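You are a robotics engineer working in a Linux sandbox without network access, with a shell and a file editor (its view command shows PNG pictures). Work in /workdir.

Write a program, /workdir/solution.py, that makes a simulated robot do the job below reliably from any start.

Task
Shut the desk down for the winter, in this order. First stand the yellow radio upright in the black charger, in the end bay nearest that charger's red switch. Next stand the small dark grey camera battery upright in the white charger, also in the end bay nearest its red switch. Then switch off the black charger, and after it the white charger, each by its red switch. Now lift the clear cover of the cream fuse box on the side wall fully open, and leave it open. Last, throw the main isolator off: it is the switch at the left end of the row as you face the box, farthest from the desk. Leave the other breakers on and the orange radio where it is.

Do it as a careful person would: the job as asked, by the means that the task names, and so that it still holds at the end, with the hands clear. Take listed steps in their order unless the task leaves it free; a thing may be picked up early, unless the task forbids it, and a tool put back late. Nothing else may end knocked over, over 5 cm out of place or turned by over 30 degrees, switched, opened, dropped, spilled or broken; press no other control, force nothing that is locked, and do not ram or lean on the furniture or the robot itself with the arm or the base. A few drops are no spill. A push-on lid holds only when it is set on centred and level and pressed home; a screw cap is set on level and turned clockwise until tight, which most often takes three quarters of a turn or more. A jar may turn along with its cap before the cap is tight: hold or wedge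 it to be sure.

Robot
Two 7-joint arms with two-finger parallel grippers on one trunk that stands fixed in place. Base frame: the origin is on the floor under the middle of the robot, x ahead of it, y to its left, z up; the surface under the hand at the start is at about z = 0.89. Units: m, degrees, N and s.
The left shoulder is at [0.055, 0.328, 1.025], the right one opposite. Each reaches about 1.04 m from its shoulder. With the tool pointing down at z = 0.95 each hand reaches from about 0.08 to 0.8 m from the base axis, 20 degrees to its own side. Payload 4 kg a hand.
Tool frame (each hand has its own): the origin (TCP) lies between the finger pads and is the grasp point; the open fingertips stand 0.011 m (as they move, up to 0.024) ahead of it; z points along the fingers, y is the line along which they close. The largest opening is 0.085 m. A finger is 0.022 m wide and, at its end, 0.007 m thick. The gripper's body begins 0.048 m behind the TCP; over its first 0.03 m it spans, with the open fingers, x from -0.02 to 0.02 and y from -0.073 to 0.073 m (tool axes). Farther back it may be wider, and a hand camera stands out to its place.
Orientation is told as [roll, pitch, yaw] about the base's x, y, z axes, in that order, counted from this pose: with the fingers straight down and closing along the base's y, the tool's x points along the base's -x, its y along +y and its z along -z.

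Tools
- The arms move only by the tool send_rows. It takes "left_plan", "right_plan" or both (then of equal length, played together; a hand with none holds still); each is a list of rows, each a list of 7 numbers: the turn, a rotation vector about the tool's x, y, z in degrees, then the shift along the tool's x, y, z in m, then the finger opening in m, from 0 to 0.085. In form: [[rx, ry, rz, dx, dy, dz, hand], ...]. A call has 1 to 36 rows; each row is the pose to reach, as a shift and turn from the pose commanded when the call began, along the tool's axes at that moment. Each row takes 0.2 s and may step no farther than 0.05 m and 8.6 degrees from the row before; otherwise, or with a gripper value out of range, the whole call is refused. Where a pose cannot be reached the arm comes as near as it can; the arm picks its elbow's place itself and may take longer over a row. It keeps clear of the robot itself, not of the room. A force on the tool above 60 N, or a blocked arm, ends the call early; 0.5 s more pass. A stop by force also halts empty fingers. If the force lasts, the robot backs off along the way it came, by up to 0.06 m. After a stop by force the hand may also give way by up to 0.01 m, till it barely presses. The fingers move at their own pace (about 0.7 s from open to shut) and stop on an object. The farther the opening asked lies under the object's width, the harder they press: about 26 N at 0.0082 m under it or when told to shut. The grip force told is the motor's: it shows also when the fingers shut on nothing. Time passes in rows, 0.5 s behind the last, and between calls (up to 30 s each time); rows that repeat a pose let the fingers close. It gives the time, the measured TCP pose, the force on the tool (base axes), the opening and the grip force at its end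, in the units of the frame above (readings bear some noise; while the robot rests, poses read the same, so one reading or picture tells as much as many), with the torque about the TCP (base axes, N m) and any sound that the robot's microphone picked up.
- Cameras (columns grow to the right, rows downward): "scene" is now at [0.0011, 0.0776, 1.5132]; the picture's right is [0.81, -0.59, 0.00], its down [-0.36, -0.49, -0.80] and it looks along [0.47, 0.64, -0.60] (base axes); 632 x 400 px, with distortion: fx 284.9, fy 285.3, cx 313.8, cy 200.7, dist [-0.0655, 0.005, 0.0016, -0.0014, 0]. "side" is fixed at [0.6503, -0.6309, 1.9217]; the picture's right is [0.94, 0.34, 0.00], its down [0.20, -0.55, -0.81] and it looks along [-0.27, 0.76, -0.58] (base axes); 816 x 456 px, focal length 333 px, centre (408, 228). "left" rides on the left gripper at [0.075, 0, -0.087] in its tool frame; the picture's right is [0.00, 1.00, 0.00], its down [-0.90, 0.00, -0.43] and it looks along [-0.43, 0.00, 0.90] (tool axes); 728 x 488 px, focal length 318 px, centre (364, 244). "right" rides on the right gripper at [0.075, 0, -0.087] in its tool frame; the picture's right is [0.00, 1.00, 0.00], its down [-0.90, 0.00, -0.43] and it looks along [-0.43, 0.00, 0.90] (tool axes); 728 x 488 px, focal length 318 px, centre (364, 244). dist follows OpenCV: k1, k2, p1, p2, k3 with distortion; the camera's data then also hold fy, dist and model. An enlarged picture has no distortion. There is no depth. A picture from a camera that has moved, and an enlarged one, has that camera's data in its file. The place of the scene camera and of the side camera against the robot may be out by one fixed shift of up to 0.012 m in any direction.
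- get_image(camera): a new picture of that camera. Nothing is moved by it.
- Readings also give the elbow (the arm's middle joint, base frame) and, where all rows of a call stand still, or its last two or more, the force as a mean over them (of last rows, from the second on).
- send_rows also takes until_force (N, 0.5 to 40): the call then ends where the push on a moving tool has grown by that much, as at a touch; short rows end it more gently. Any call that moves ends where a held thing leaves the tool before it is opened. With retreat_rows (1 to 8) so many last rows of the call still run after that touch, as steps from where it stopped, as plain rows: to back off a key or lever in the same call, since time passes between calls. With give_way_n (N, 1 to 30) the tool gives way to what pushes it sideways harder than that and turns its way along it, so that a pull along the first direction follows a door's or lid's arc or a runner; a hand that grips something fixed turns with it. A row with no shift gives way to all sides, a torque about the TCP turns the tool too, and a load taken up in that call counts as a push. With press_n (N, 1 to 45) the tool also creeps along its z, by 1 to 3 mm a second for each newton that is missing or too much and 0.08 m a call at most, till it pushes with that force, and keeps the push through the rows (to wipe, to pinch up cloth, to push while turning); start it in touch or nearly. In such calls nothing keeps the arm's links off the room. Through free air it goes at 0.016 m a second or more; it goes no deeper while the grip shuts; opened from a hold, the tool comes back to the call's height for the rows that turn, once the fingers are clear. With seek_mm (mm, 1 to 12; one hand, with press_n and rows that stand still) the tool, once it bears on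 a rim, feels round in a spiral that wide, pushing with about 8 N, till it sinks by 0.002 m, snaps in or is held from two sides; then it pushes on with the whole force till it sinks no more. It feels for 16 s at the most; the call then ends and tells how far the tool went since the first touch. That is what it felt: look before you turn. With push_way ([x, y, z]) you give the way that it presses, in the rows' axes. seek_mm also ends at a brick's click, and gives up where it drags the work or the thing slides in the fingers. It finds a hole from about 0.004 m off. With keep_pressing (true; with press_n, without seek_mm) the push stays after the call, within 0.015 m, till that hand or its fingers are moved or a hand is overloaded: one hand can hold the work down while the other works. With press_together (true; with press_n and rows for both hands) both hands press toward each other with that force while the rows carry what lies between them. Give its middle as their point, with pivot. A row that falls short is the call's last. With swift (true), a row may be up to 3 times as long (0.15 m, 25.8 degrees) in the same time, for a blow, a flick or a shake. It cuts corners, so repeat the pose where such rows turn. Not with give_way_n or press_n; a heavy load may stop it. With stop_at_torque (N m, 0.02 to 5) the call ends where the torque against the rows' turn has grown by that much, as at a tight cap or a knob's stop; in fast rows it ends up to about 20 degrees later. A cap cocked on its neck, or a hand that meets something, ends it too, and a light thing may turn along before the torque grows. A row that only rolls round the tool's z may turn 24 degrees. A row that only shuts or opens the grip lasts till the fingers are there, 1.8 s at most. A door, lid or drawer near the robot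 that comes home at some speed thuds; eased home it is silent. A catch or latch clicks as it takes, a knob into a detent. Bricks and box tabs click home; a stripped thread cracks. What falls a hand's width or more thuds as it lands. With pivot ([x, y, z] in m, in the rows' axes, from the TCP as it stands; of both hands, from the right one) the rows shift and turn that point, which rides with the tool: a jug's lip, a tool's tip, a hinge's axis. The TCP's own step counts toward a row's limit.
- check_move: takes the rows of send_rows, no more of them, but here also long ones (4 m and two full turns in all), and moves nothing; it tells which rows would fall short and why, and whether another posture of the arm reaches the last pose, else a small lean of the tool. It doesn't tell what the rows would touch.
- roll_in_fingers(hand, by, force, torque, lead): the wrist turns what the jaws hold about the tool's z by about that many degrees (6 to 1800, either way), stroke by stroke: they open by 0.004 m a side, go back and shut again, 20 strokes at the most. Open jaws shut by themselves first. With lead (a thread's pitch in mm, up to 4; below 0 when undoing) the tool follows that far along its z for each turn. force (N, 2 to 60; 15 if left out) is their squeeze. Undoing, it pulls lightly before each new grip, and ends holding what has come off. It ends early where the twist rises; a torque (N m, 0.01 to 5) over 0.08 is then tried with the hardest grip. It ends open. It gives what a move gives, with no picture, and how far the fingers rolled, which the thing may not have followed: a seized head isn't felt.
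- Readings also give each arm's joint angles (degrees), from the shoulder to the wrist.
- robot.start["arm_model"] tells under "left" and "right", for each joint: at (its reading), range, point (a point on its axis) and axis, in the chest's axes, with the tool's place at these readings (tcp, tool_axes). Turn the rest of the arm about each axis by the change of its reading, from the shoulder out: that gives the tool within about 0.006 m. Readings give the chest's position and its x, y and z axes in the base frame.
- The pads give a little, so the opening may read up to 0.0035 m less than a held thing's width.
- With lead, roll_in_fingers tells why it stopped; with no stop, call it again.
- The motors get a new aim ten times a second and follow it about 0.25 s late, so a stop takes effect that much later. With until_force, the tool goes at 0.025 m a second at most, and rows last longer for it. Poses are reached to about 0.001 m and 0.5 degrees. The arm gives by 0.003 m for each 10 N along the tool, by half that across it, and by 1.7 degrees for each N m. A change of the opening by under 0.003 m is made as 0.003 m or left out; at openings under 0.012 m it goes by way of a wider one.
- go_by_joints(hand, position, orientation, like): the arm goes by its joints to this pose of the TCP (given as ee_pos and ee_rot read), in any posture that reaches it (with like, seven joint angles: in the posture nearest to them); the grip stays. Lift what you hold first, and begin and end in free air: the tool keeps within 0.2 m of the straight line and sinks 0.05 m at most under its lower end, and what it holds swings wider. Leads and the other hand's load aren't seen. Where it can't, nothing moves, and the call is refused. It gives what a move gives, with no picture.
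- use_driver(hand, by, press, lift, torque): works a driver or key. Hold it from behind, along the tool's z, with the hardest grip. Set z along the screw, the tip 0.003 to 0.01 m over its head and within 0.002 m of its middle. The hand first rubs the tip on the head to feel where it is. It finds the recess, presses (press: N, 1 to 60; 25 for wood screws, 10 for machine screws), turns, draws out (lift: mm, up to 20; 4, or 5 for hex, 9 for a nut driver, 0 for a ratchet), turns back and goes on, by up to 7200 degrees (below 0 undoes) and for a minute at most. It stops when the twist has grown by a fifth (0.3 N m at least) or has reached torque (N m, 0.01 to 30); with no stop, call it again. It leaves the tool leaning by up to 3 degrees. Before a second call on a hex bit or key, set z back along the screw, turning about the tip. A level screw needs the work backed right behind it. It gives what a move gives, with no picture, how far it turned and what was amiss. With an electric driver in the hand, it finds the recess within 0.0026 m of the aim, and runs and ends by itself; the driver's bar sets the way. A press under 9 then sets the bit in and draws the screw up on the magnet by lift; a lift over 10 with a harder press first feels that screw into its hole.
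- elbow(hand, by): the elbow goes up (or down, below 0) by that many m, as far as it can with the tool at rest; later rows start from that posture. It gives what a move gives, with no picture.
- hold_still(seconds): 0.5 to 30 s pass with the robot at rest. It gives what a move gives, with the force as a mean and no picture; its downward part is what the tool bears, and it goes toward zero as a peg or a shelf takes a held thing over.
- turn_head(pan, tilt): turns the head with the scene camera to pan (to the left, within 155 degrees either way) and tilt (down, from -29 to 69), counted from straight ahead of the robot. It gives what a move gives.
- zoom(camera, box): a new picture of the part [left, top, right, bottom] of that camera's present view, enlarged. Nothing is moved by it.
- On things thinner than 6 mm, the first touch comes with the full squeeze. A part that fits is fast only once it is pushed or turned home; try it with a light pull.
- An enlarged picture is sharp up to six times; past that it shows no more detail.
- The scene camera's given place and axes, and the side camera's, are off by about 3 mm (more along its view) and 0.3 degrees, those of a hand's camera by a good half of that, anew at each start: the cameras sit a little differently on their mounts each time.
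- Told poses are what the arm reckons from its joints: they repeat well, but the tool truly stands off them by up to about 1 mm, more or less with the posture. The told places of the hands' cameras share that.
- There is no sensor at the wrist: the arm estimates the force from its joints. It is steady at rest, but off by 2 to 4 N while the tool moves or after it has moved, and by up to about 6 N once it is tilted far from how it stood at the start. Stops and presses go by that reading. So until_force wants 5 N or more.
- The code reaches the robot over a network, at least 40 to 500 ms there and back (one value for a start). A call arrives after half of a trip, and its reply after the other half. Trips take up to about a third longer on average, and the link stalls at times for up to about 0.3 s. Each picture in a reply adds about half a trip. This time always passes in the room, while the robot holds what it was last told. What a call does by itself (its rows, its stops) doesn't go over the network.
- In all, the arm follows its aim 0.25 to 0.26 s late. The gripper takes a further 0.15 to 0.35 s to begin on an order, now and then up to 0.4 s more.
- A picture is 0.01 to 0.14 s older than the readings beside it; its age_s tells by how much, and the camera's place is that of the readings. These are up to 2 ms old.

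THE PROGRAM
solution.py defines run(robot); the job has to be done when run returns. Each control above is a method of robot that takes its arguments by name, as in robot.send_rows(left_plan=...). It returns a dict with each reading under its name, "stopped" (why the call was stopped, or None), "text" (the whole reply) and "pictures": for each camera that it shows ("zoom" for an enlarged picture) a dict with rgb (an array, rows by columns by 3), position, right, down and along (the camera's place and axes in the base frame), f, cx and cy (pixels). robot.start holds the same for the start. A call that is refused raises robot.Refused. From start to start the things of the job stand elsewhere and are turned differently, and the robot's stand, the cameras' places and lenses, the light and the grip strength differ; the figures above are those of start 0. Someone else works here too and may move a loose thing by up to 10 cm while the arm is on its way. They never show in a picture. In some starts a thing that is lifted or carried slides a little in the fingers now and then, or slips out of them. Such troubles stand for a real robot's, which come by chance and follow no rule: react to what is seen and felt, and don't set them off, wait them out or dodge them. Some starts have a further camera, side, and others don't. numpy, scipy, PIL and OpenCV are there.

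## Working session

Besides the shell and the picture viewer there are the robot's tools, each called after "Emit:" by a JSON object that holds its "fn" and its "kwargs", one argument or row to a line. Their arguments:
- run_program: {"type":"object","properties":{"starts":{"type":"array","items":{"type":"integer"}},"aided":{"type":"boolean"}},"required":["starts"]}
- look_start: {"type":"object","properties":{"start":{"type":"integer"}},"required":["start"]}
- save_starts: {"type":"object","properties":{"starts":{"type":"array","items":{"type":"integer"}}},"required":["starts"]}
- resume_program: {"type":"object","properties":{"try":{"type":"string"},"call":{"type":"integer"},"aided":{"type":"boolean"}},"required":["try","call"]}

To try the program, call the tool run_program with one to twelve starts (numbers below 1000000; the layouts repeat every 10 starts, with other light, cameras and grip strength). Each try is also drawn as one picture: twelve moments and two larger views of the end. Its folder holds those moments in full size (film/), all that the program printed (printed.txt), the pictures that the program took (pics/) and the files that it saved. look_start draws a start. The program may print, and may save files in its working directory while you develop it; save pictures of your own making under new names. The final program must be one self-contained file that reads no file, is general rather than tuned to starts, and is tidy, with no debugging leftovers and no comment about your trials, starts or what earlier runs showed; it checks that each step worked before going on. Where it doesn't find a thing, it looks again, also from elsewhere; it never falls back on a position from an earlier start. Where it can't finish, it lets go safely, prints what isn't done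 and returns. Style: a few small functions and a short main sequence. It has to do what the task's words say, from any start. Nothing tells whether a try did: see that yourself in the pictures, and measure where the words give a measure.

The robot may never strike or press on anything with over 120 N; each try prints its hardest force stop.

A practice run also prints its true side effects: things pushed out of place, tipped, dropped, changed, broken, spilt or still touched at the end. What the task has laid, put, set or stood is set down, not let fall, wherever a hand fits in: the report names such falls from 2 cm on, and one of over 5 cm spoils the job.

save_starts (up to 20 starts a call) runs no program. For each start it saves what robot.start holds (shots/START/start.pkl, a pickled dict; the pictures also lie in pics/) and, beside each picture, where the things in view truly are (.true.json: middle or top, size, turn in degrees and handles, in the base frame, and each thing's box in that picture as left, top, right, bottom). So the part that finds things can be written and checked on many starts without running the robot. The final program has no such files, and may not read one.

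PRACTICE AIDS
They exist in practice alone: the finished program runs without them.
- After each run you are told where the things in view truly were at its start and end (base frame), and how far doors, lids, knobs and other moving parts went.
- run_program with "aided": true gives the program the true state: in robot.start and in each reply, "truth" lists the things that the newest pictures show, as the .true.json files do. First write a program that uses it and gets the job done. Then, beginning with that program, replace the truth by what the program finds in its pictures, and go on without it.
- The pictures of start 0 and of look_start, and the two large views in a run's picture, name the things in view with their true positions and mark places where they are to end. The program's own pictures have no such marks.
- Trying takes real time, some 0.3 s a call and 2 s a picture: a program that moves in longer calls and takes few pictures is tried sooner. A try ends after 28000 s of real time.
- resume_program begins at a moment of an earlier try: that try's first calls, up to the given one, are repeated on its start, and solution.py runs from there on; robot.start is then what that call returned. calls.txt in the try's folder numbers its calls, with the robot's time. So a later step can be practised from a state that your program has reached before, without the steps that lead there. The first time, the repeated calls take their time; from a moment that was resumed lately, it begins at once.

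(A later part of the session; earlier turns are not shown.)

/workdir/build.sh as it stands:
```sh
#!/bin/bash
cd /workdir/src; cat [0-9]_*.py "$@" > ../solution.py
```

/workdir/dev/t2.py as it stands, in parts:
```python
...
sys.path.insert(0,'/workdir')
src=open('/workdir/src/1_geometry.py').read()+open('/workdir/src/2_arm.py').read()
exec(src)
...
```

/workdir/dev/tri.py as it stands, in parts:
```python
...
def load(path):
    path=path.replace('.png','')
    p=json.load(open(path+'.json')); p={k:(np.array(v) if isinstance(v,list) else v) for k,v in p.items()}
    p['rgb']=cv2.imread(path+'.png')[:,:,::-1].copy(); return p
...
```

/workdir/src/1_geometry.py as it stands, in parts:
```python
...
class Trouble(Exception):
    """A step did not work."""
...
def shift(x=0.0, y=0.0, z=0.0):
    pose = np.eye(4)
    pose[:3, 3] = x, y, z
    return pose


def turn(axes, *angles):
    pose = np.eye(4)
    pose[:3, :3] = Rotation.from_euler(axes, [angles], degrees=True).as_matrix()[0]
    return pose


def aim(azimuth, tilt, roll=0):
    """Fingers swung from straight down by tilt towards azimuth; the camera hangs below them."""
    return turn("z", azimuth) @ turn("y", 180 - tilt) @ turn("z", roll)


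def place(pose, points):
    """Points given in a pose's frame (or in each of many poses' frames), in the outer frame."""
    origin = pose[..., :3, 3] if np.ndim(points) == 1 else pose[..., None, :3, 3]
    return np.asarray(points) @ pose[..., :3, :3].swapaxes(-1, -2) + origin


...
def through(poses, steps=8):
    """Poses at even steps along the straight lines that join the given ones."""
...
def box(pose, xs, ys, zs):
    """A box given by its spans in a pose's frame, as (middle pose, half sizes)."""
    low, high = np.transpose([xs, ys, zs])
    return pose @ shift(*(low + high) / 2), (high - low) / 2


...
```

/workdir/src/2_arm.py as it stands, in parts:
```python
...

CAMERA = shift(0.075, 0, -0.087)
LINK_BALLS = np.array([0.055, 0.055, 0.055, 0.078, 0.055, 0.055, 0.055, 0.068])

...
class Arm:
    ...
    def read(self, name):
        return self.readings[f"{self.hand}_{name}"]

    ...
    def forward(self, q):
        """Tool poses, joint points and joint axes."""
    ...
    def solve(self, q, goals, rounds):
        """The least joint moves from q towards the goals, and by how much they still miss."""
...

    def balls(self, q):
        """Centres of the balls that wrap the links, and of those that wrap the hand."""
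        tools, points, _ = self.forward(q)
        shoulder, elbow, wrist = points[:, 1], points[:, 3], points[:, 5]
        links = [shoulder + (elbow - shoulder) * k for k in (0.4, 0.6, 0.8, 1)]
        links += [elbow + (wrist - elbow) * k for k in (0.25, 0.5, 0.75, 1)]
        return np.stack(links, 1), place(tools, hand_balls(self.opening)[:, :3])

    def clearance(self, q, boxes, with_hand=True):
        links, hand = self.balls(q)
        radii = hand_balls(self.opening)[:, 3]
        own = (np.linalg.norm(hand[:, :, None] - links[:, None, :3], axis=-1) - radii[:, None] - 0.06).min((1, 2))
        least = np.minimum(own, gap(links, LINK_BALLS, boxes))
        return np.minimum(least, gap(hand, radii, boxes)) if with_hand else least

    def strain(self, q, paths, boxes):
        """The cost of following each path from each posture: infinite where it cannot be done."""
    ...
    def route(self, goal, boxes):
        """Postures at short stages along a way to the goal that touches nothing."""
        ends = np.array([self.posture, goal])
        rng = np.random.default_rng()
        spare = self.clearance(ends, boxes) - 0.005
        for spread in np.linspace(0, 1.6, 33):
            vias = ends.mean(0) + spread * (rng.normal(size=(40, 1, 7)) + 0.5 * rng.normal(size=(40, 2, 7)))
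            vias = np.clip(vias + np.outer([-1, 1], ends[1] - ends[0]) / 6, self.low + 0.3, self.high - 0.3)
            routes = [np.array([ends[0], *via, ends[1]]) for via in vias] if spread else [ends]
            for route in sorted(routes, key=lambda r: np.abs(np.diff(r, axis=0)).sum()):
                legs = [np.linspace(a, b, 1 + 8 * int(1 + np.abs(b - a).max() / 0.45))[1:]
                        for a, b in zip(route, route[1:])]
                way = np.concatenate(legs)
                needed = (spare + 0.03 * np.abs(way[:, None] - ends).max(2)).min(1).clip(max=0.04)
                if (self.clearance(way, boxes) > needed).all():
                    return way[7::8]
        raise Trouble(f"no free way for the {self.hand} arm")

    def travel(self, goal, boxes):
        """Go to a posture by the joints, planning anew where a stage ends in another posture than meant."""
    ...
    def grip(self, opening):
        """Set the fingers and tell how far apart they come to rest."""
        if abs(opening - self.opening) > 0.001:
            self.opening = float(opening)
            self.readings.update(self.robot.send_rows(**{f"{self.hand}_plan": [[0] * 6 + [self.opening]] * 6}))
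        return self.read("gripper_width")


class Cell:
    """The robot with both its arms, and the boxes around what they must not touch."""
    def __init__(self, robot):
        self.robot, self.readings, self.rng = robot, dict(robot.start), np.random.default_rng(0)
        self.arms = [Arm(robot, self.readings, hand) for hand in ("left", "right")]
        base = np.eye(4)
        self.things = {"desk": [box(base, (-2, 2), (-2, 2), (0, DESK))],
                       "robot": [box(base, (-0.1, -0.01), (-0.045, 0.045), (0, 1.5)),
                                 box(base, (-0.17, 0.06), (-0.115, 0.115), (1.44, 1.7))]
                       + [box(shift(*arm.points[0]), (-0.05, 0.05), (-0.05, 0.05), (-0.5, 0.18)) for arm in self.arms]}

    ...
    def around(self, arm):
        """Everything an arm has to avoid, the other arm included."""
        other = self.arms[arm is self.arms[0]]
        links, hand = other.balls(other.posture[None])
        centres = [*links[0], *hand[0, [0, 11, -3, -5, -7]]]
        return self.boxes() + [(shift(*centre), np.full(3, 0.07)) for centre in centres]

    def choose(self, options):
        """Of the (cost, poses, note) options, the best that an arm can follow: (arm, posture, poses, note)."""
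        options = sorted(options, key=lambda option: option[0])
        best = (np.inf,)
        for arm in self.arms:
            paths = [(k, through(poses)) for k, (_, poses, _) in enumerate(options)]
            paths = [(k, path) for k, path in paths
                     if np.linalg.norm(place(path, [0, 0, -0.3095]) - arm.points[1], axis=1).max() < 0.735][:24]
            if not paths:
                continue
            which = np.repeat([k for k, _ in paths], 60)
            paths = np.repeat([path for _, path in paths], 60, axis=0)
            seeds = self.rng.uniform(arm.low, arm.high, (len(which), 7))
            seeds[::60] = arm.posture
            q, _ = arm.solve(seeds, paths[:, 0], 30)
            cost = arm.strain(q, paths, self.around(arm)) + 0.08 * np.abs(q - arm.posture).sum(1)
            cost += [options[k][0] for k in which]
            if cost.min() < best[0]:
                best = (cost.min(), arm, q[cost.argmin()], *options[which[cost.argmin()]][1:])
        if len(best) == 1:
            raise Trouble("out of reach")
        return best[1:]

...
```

View /workdir/v/a.png

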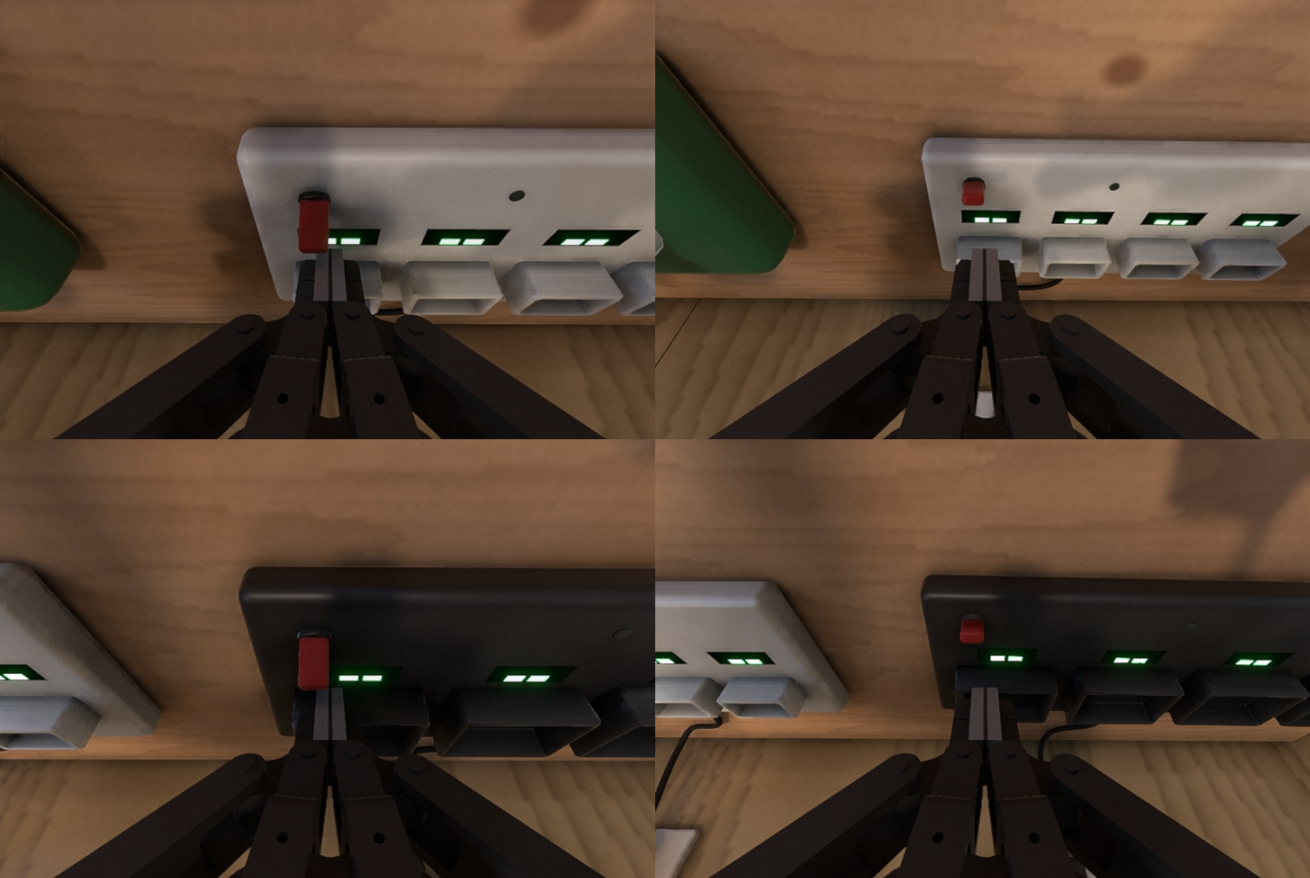

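```bash
cd /workdir; cat > dev/off.py <<'E'
import pickle,sys,glob,json,numpy as np
for _f in sorted(glob.glob('/workdir/src/[0-9]_*.py')): exec(compile(open(_f).read(),_f,'exec'))
np.set_printoptions(precision=4,suppress=True,linewidth=200)
class Fake:
    def __init__(s,n): s.start=pickle.load(open(f'/workdir/shots/{n}/start.pkl','rb'))
I=np.eye(4)
E
cat > dev/t3.py <<'E'
exec(open('/workdir/dev/off.py').read())
c=Cell(Fake(0))
for a,Q in zip(c.arms,([[-130,-15,-115,80,-10,105,-100],[-150,-15,-95,80,-15,100,-100],[-120,15,45,60,0,100,-100],[-150,-20,-100,85,-20,100,-130]],[[-60,-20,-60,80,-20,100,-130],[-50,-20,-70,85,-20,105,-130],[-60,-20,-55,85,-15,105,-130]])):
    for q in Q:
        t,p,_=a.forward(np.radians([q])); print(q,'tcp',t[0,:3,3],'z',t[0,:3,2],'x',t[0,:3,0],'elbow',p[0,3],'wrist',p[0,5],a.clearance(np.radians([q]),c.things['robot']))
for n in range(10):
    s=Fake(n).start; print(n,s['head pan, tilt'],s['left_joint angles'],s['right_joint angles'])
print(json.load(open('/workdir/shots/0/pics/000_side.true.json')))
E
python dev/t3.py | cut -c1-1800
```

```text
[-130, -15, -115, 80, -10, 105, -100] tcp [0.3645 0.3031 1.1444] z [-0.2091  0.0126 -0.9778] x [-0.396   0.9132  0.0965] elbow [0.1224 0.2328 1.4297] wrist [0.4293 0.2993 1.4471] [0.0554]
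[-150, -15, -95, 80, -15, 100, -100] tcp [0.3418 0.4982 1.1643] z [-0.0189 -0.0214 -0.9996] x [-0.8876  0.4606  0.0069] elbow [0.1534 0.2616 1.4296] wrist [0.3476 0.5049 1.4737] [0.0553]
[-120, 15, 45, 60, 0, 100, -100] tcp [-0.3445  0.4905  1.2305] z [-0.2046 -0.1293 -0.9703] x [-0.1036 -0.9828  0.1528] elbow [-0.003   0.4242  1.4301] wrist [-0.2813  0.5304  1.5309] [0.0555]
[-150, -20, -100, 85, -20, 100, -130] tcp [0.3651 0.4401 1.1171] z [-0.0955 -0.1174 -0.9885] x [-0.9953  0.0253  0.0932] elbow [0.1832 0.2437 1.418 ] wrist [0.3945 0.4766 1.423 ] [0.0507]
[-60, -20, -60, 80, -20, 100, -130] tcp [ 0.3231 -0.1616  1.2154] z [ 0.1597  0.0424 -0.9863] x [-0.5619 -0.8176 -0.1261] elbow [-0.0221 -0.2053  1.4183] wrist [ 0.2736 -0.1748  1.5207] [0.0149]
[-50, -20, -70, 85, -20, 105, -130] tcp [ 0.2191 -0.0999  1.1696] z [-0.0628 -0.0107 -0.998 ] x [-0.2923 -0.9559  0.0286] elbow [-0.0436 -0.2218  1.4181] wrist [ 0.2385 -0.0967  1.4785] [0.003]
[-60, -20, -55, 85, -15, 105, -130] tcp [ 0.2866 -0.2192  1.1945] z [ 0.018  -0.0335 -0.9993] x [-0.6744 -0.7383  0.0126] elbow [-0.0215 -0.2053  1.4184] wrist [ 0.281  -0.2089  1.5038] [0.0149]
0 [53.7, 37.1] [-106.6, -14.6, -83.4, 89.8, -14.6, 91.9, -157.1] [-109.7, -22.0, -76.3, 89.9, -21.5, 95.1, -147.6]
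1 [-6.0, 26.5] [109.0, -33.2, 66.6, 92.8, 30.7, 100.1, 139.5] [116.8, -42.1, 60.1, 92.8, 37.5, 107.4, 128.2]
2 [51.9, 27.0] [-96.9, 5.0, -27.0, 86.6, 2.3, 89.0, -110.0] [-109.7, -22.0, -76.3, 89.9, -21.5, 95.1, -147.6]
3 [-6.5, 28.9] [109.1, -33.3, 66.6, 92.8, 30.8, 100.2, 139.5] [116.8, -42.0, 60.0, 92.7, 37.3, 107.4, 128.2]
4 [52.7, 29.8] [-106.6, -14.6, -83.4, 89.8, -14.6, 91.9, -157.1] [-109.7, -22.0, -76.3, 89.8, -21.5, 95.2, -147.6]
5 [49.7, 24.7] [-106.4, -14.4, -83.2, 89.9, -14.6, 91.8, -157.1] [-109.7, -22.0, -76.3, 89.9, -21.5, 95.1, -147.6]
6 [-6.1, 29.0] [109.0, -33.3, 66.5, 92.8, 30.8, 100.2, 139.5] [116.9, -42.0, 60.0, 92.8, 37.4, 107.4, 128.3]
7 [-5.9, 29.4] [109.1, -33.3, 66.6, 92.9, 30.8, 100.1, 139.4] [116.8, -42.0, 60.0, 92.7, 37.3, 107.4, 128.2]
8 [53.6, 28.6] [-106.6, -14.6, -83.4, 89.8, -14.6, 91.8, -157.1] [-109.7, -22.0, -76.3, 89.9, -21.4, 95.2, -147.4]
9 [-3.2, 30.3] [109.1, -33.1, 66.7, 92.8, 30.6, 100.1, 139.5] [116.9, -42.0, 60.0, 92.8, 37.4, 107.4, 128.2]
{'time_s': 0.0, 'things': [{'name': 'beach radio', 'centre': [0.435, 0.308, 0.982], 'size': [0.056, 0.034, 0.184], 'yaw': -131.0, 'tilt': 0, 'foot_top_z': [0.89, 1.074], 'box': [426, 258, 442, 296]}, {'name': 'radio charger slot four', 'top': [0.698, 0.443, 0.915], 'size': [0.061, 0.039], 'yaw': -90.0}, {'name': 'camera battery', 'centre': [0.278, 0.19, 0.911], 'size': [0.034, 0.013, 0.042], 'yaw': 109.0, 'tilt': 0, 'foot_top_z': [0.89, 0.932], 'box': [385, 293, 389, 307]}, {'name': 'camera battery charger slot four', 'top': [0.698, 0.077, 0.915], 'size': [0.039, 0.018], 'yaw': -90.0}, {'name': 'radio charger switch', 'centre': [0.639, 0.42, 0.922], 'handles': [[0.643, 0.42, 0.93]], 'moves': 'turns', 'axis': [0.0, 1.0, 0.0], 'pivot': [0.634, 0.42, 0.912], 'now': 50.0, 'shut_open': [0.0, 50.0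]}, {'name': 'camera battery charger switch', 'centre': [0.639, 0.066, 0.922], 'handles': [[0.643, 0.066, 0.93]], 'moves': 'turns', 'axis': [0.0, 1.0, 0.0], 'pivot': [0.634, 0.066, 0.912], 'now': 50.0, 'shut_open': [0.0, 50.0]}, {'name': 'fuse box cover', 'centre': [0.1, 0.825, 1.407], 'handles': [[0.1, 0.811, 1.345]], 'moves': 'turns', 'axis': [-1.0, 0.0, 0.0], 'pivot': [0.1, 0.863, 1.473], 'now': -0.0, 'shut_open': [0.0, 100.0], 'box': [371, 103, 432, 139]}, {'name': 'fuse box main breaker', 'centre': [-0.016, 0.841, 1.431], 'handles': [[-0.016, 0.833, 1.435]], 'moves': 'turns', 'axis': [-1.0, 0.0, 0.0], 'pivot': [-0.016, 0.857, 1.422], 'now': 28.0, 'shut_open': [-28.0, 28.0]}, {'name': 'rubber stamp', 'centre': [0.388, -0.25, 0.929], 'size': [0.062, 0.032, 0.078], 'yaw': -90.0, 'tilt': 0, 'foot_top_z': [0.89, 0.968], 'handles': [[0.388, -0.25, 0.951]], 'box': [355, 406, 373, 434]}, {'name': 'small pot for sun cream', 'centre': [0.488, -0.38, 0.923], 'size': [0.066, 0.063, 0.066], 
```

```bash
cd /workdir; python - <<'E'
s=open('src/2_arm.py').read()
a=s.index('    def choose(self')
new='''    def choose(self, options, arms, avoid=()):
        """Of the (cost, poses, note) options, the best that an arm can follow: (arm, posture, poses, note)."""
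        options = [(*option, through(option[1])) for option in sorted(options, key=lambda option: option[0])]
        best = (np.inf,)
        for arm in arms:
            near = [option for option in options if arm.spans(option[3])][:24]
            if near:
                costs, _, _, paths = (np.repeat(part, 60, axis=0) if k in (0, 3) else part
                                      for k, part in enumerate(zip(*near)))
                seeds = RANDOM.uniform(arm.low, arm.high, (len(paths), 7))
                seeds[::60] = arm.posture
                q, _ = arm.solve(seeds, paths[:, 0], 30)
                costs = costs + arm.strain(q, paths, [*self.around(arm), *avoid]) + 0.1 * np.abs(q - arm.posture).sum(1)
                if costs.min() < best[0]:
                    best = (costs.min(), arm, q[costs.argmin()], *near[costs.argmin() // 60][1:3])
        if len(best) == 1:
            raise Trouble("out of reach")
        return best[1:]

    def begin(self, options, opening, arms=None, avoid=()):
        """Choose among the options and take that arm to the first pose: (arm, poses, note)."""
        arm, posture, poses, note = self.choose(options, arms or self.arms, avoid)
        arm.grip(opening)
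        arm.travel(posture, self.around(arm))
        return arm, poses, note

    def rest(self, arm):
        """Take an arm aside, out of the head's sight of the desk."""
        side = np.sign(arm.points[1, 1])
        options = [(0, [shift(0.12, 0.6 * side, 1.2) @ aim(azimuth * side, 0)], None) for azimuth in (0, 45, 90)]
        self.begin(options, arm.opening, [arm], [box(np.eye(4), (0.22, 1), (-0.45, 0.45), (1, 2))])


'''
s=s[:a]+new
s=s.replace('''                costs, _, _, paths = (np.repeat(part, 60, axis=0) if k in (0, 3) else part
                                      for k, part in enumerate(zip(*near)))
''','''                costs, paths = (np.repeat([option[k] for option in near], 60, axis=0) for k in (0, 3))
''')
s=s.replace('''    def balls(self, q):''','''    def spans(self, poses):
        """Whether the arm is long enough for all these tool poses."""
        return np.linalg.norm(place(poses, [0, 0, -0.3095]) - self.points[1], axis=1).max() < 0.735

    def balls(self, q):''')
s=s.replace("        rng = np.random.default_rng()\n","").replace("rng.normal","RANDOM.normal")
s=s.replace("self.robot, self.readings, self.rng = robot, dict(robot.start), np.random.default_rng(0)","self.robot, self.readings = robot, dict(robot.start)")
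s=s.replace("CAMERA = shift(0.075, 0, -0.087)\n","RANDOM = np.random.default_rng(0)\nCAMERA = shift(0.075, 0, -0.087)\n")
open('src/2_arm.py','w').write(s)
E
cat > src/t_survey.py <<'E'
import pickle
def run(robot):
    c=Cell(robot); I=np.eye(4); out={'pics':[],'truth':{}}
    def keep(r,cam,tag):
        for t in r['truth']: out['truth'].setdefault(t['name'],[]).append(t)
        out['pics'].append((tag,r['pictures'][cam]))
    def head(pan,tilt,k,tag):
        robot.turn_head(pan=pan,tilt=tilt); h,w=robot.start['pictures']['scene']['rgb'].shape[:2]
        keep(robot.zoom(camera='scene',box=[round(w/2*(1-1/k)),round(h/2*(1-1/k)),round(w/2*(1+1/k)),round(h/2*(1+1/k))]),'zoom',tag)
    c.things['room']=[box(I,(0.15,2),(-2,2),(0,1.09)),box(I,(0.62,2),(-2,2),(0,3)),box(I,(-2,2),(0.8,2),(0,3)),box(I,(-2,2),(-2,-0.8),(0,3))]
    for a in c.arms: c.rest(a); print(a.read('joint angles'),a.read('elbow'),robot.start[a.hand+'_joint angles'],c.readings['clock'])
    s=1 if robot.start['head pan, tilt'][0]>20 else -1
    for pan,tilt in((15,36),(45,36),(45,58),(15,58)): head(s*pan,tilt,2,'desk')
    t=out['truth']['radio charger slot four'][0]; B=shift(*t['top'])@turn('z',t['yaw']+90); B[2,3]=0; yaw=t['yaw']+90
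    c.things['room']=[box(B,(0.1,2),(-2,2),(0,3)),box(B,(-0.04,2),(-2,2),(1.24,3)),box(B,(-0.5,2),(-2,2),(0,1.08)),box(B,(-2,2),(0.36,2),(0,3))]
    foot=place(B,[np.linalg.inv(B)[0,3],0.38,1.42])
    def looks(target,dist,azs):
        for az,tl in product(azs,(70,85)):
            R=aim(yaw+90+az,tl); d=R[:3,:3]@[-0.3,0,0.954]
            yield abs(az-azs[0])/30,[shift(*(target-dist*d))@R@np.linalg.inv(CAMERA)],(az,tl)
    a,p,n=c.begin(list(looks(foot,0.45,(0,-15,15,-30,30,45))),0.0,[c.arms[0]]); print(n,c.readings['clock']); keep(robot.get_image(camera=a.hand),a.hand,'wall')
    L=place(B,[-0.714,0.39,1.435])
    for azs in((-25,-15,-35,-5),(30,20,40,10)):
        try: a,p,n=c.begin(list(looks(L,0.27,azs)),0.0,[c.arms[0]]); print(n,c.readings['clock']); keep(robot.get_image(camera=a.hand),a.hand,'near')
        except Trouble as e: print(azs,e)
    if s>0: c.begin([(0,[B@shift(-0.2,-0.3,1.15)@aim(-20,30)],0)],0.0,[c.arms[0]])
    else: c.rest(c.arms[0])
    head(np.degrees(np.arctan2(L[1],L[0]+0.05))-5,8,2,'headwall')
    pickle.dump(out,open('survey.pkl','wb'))
E
./build.sh t_survey.py
```

```text
(no output)
```

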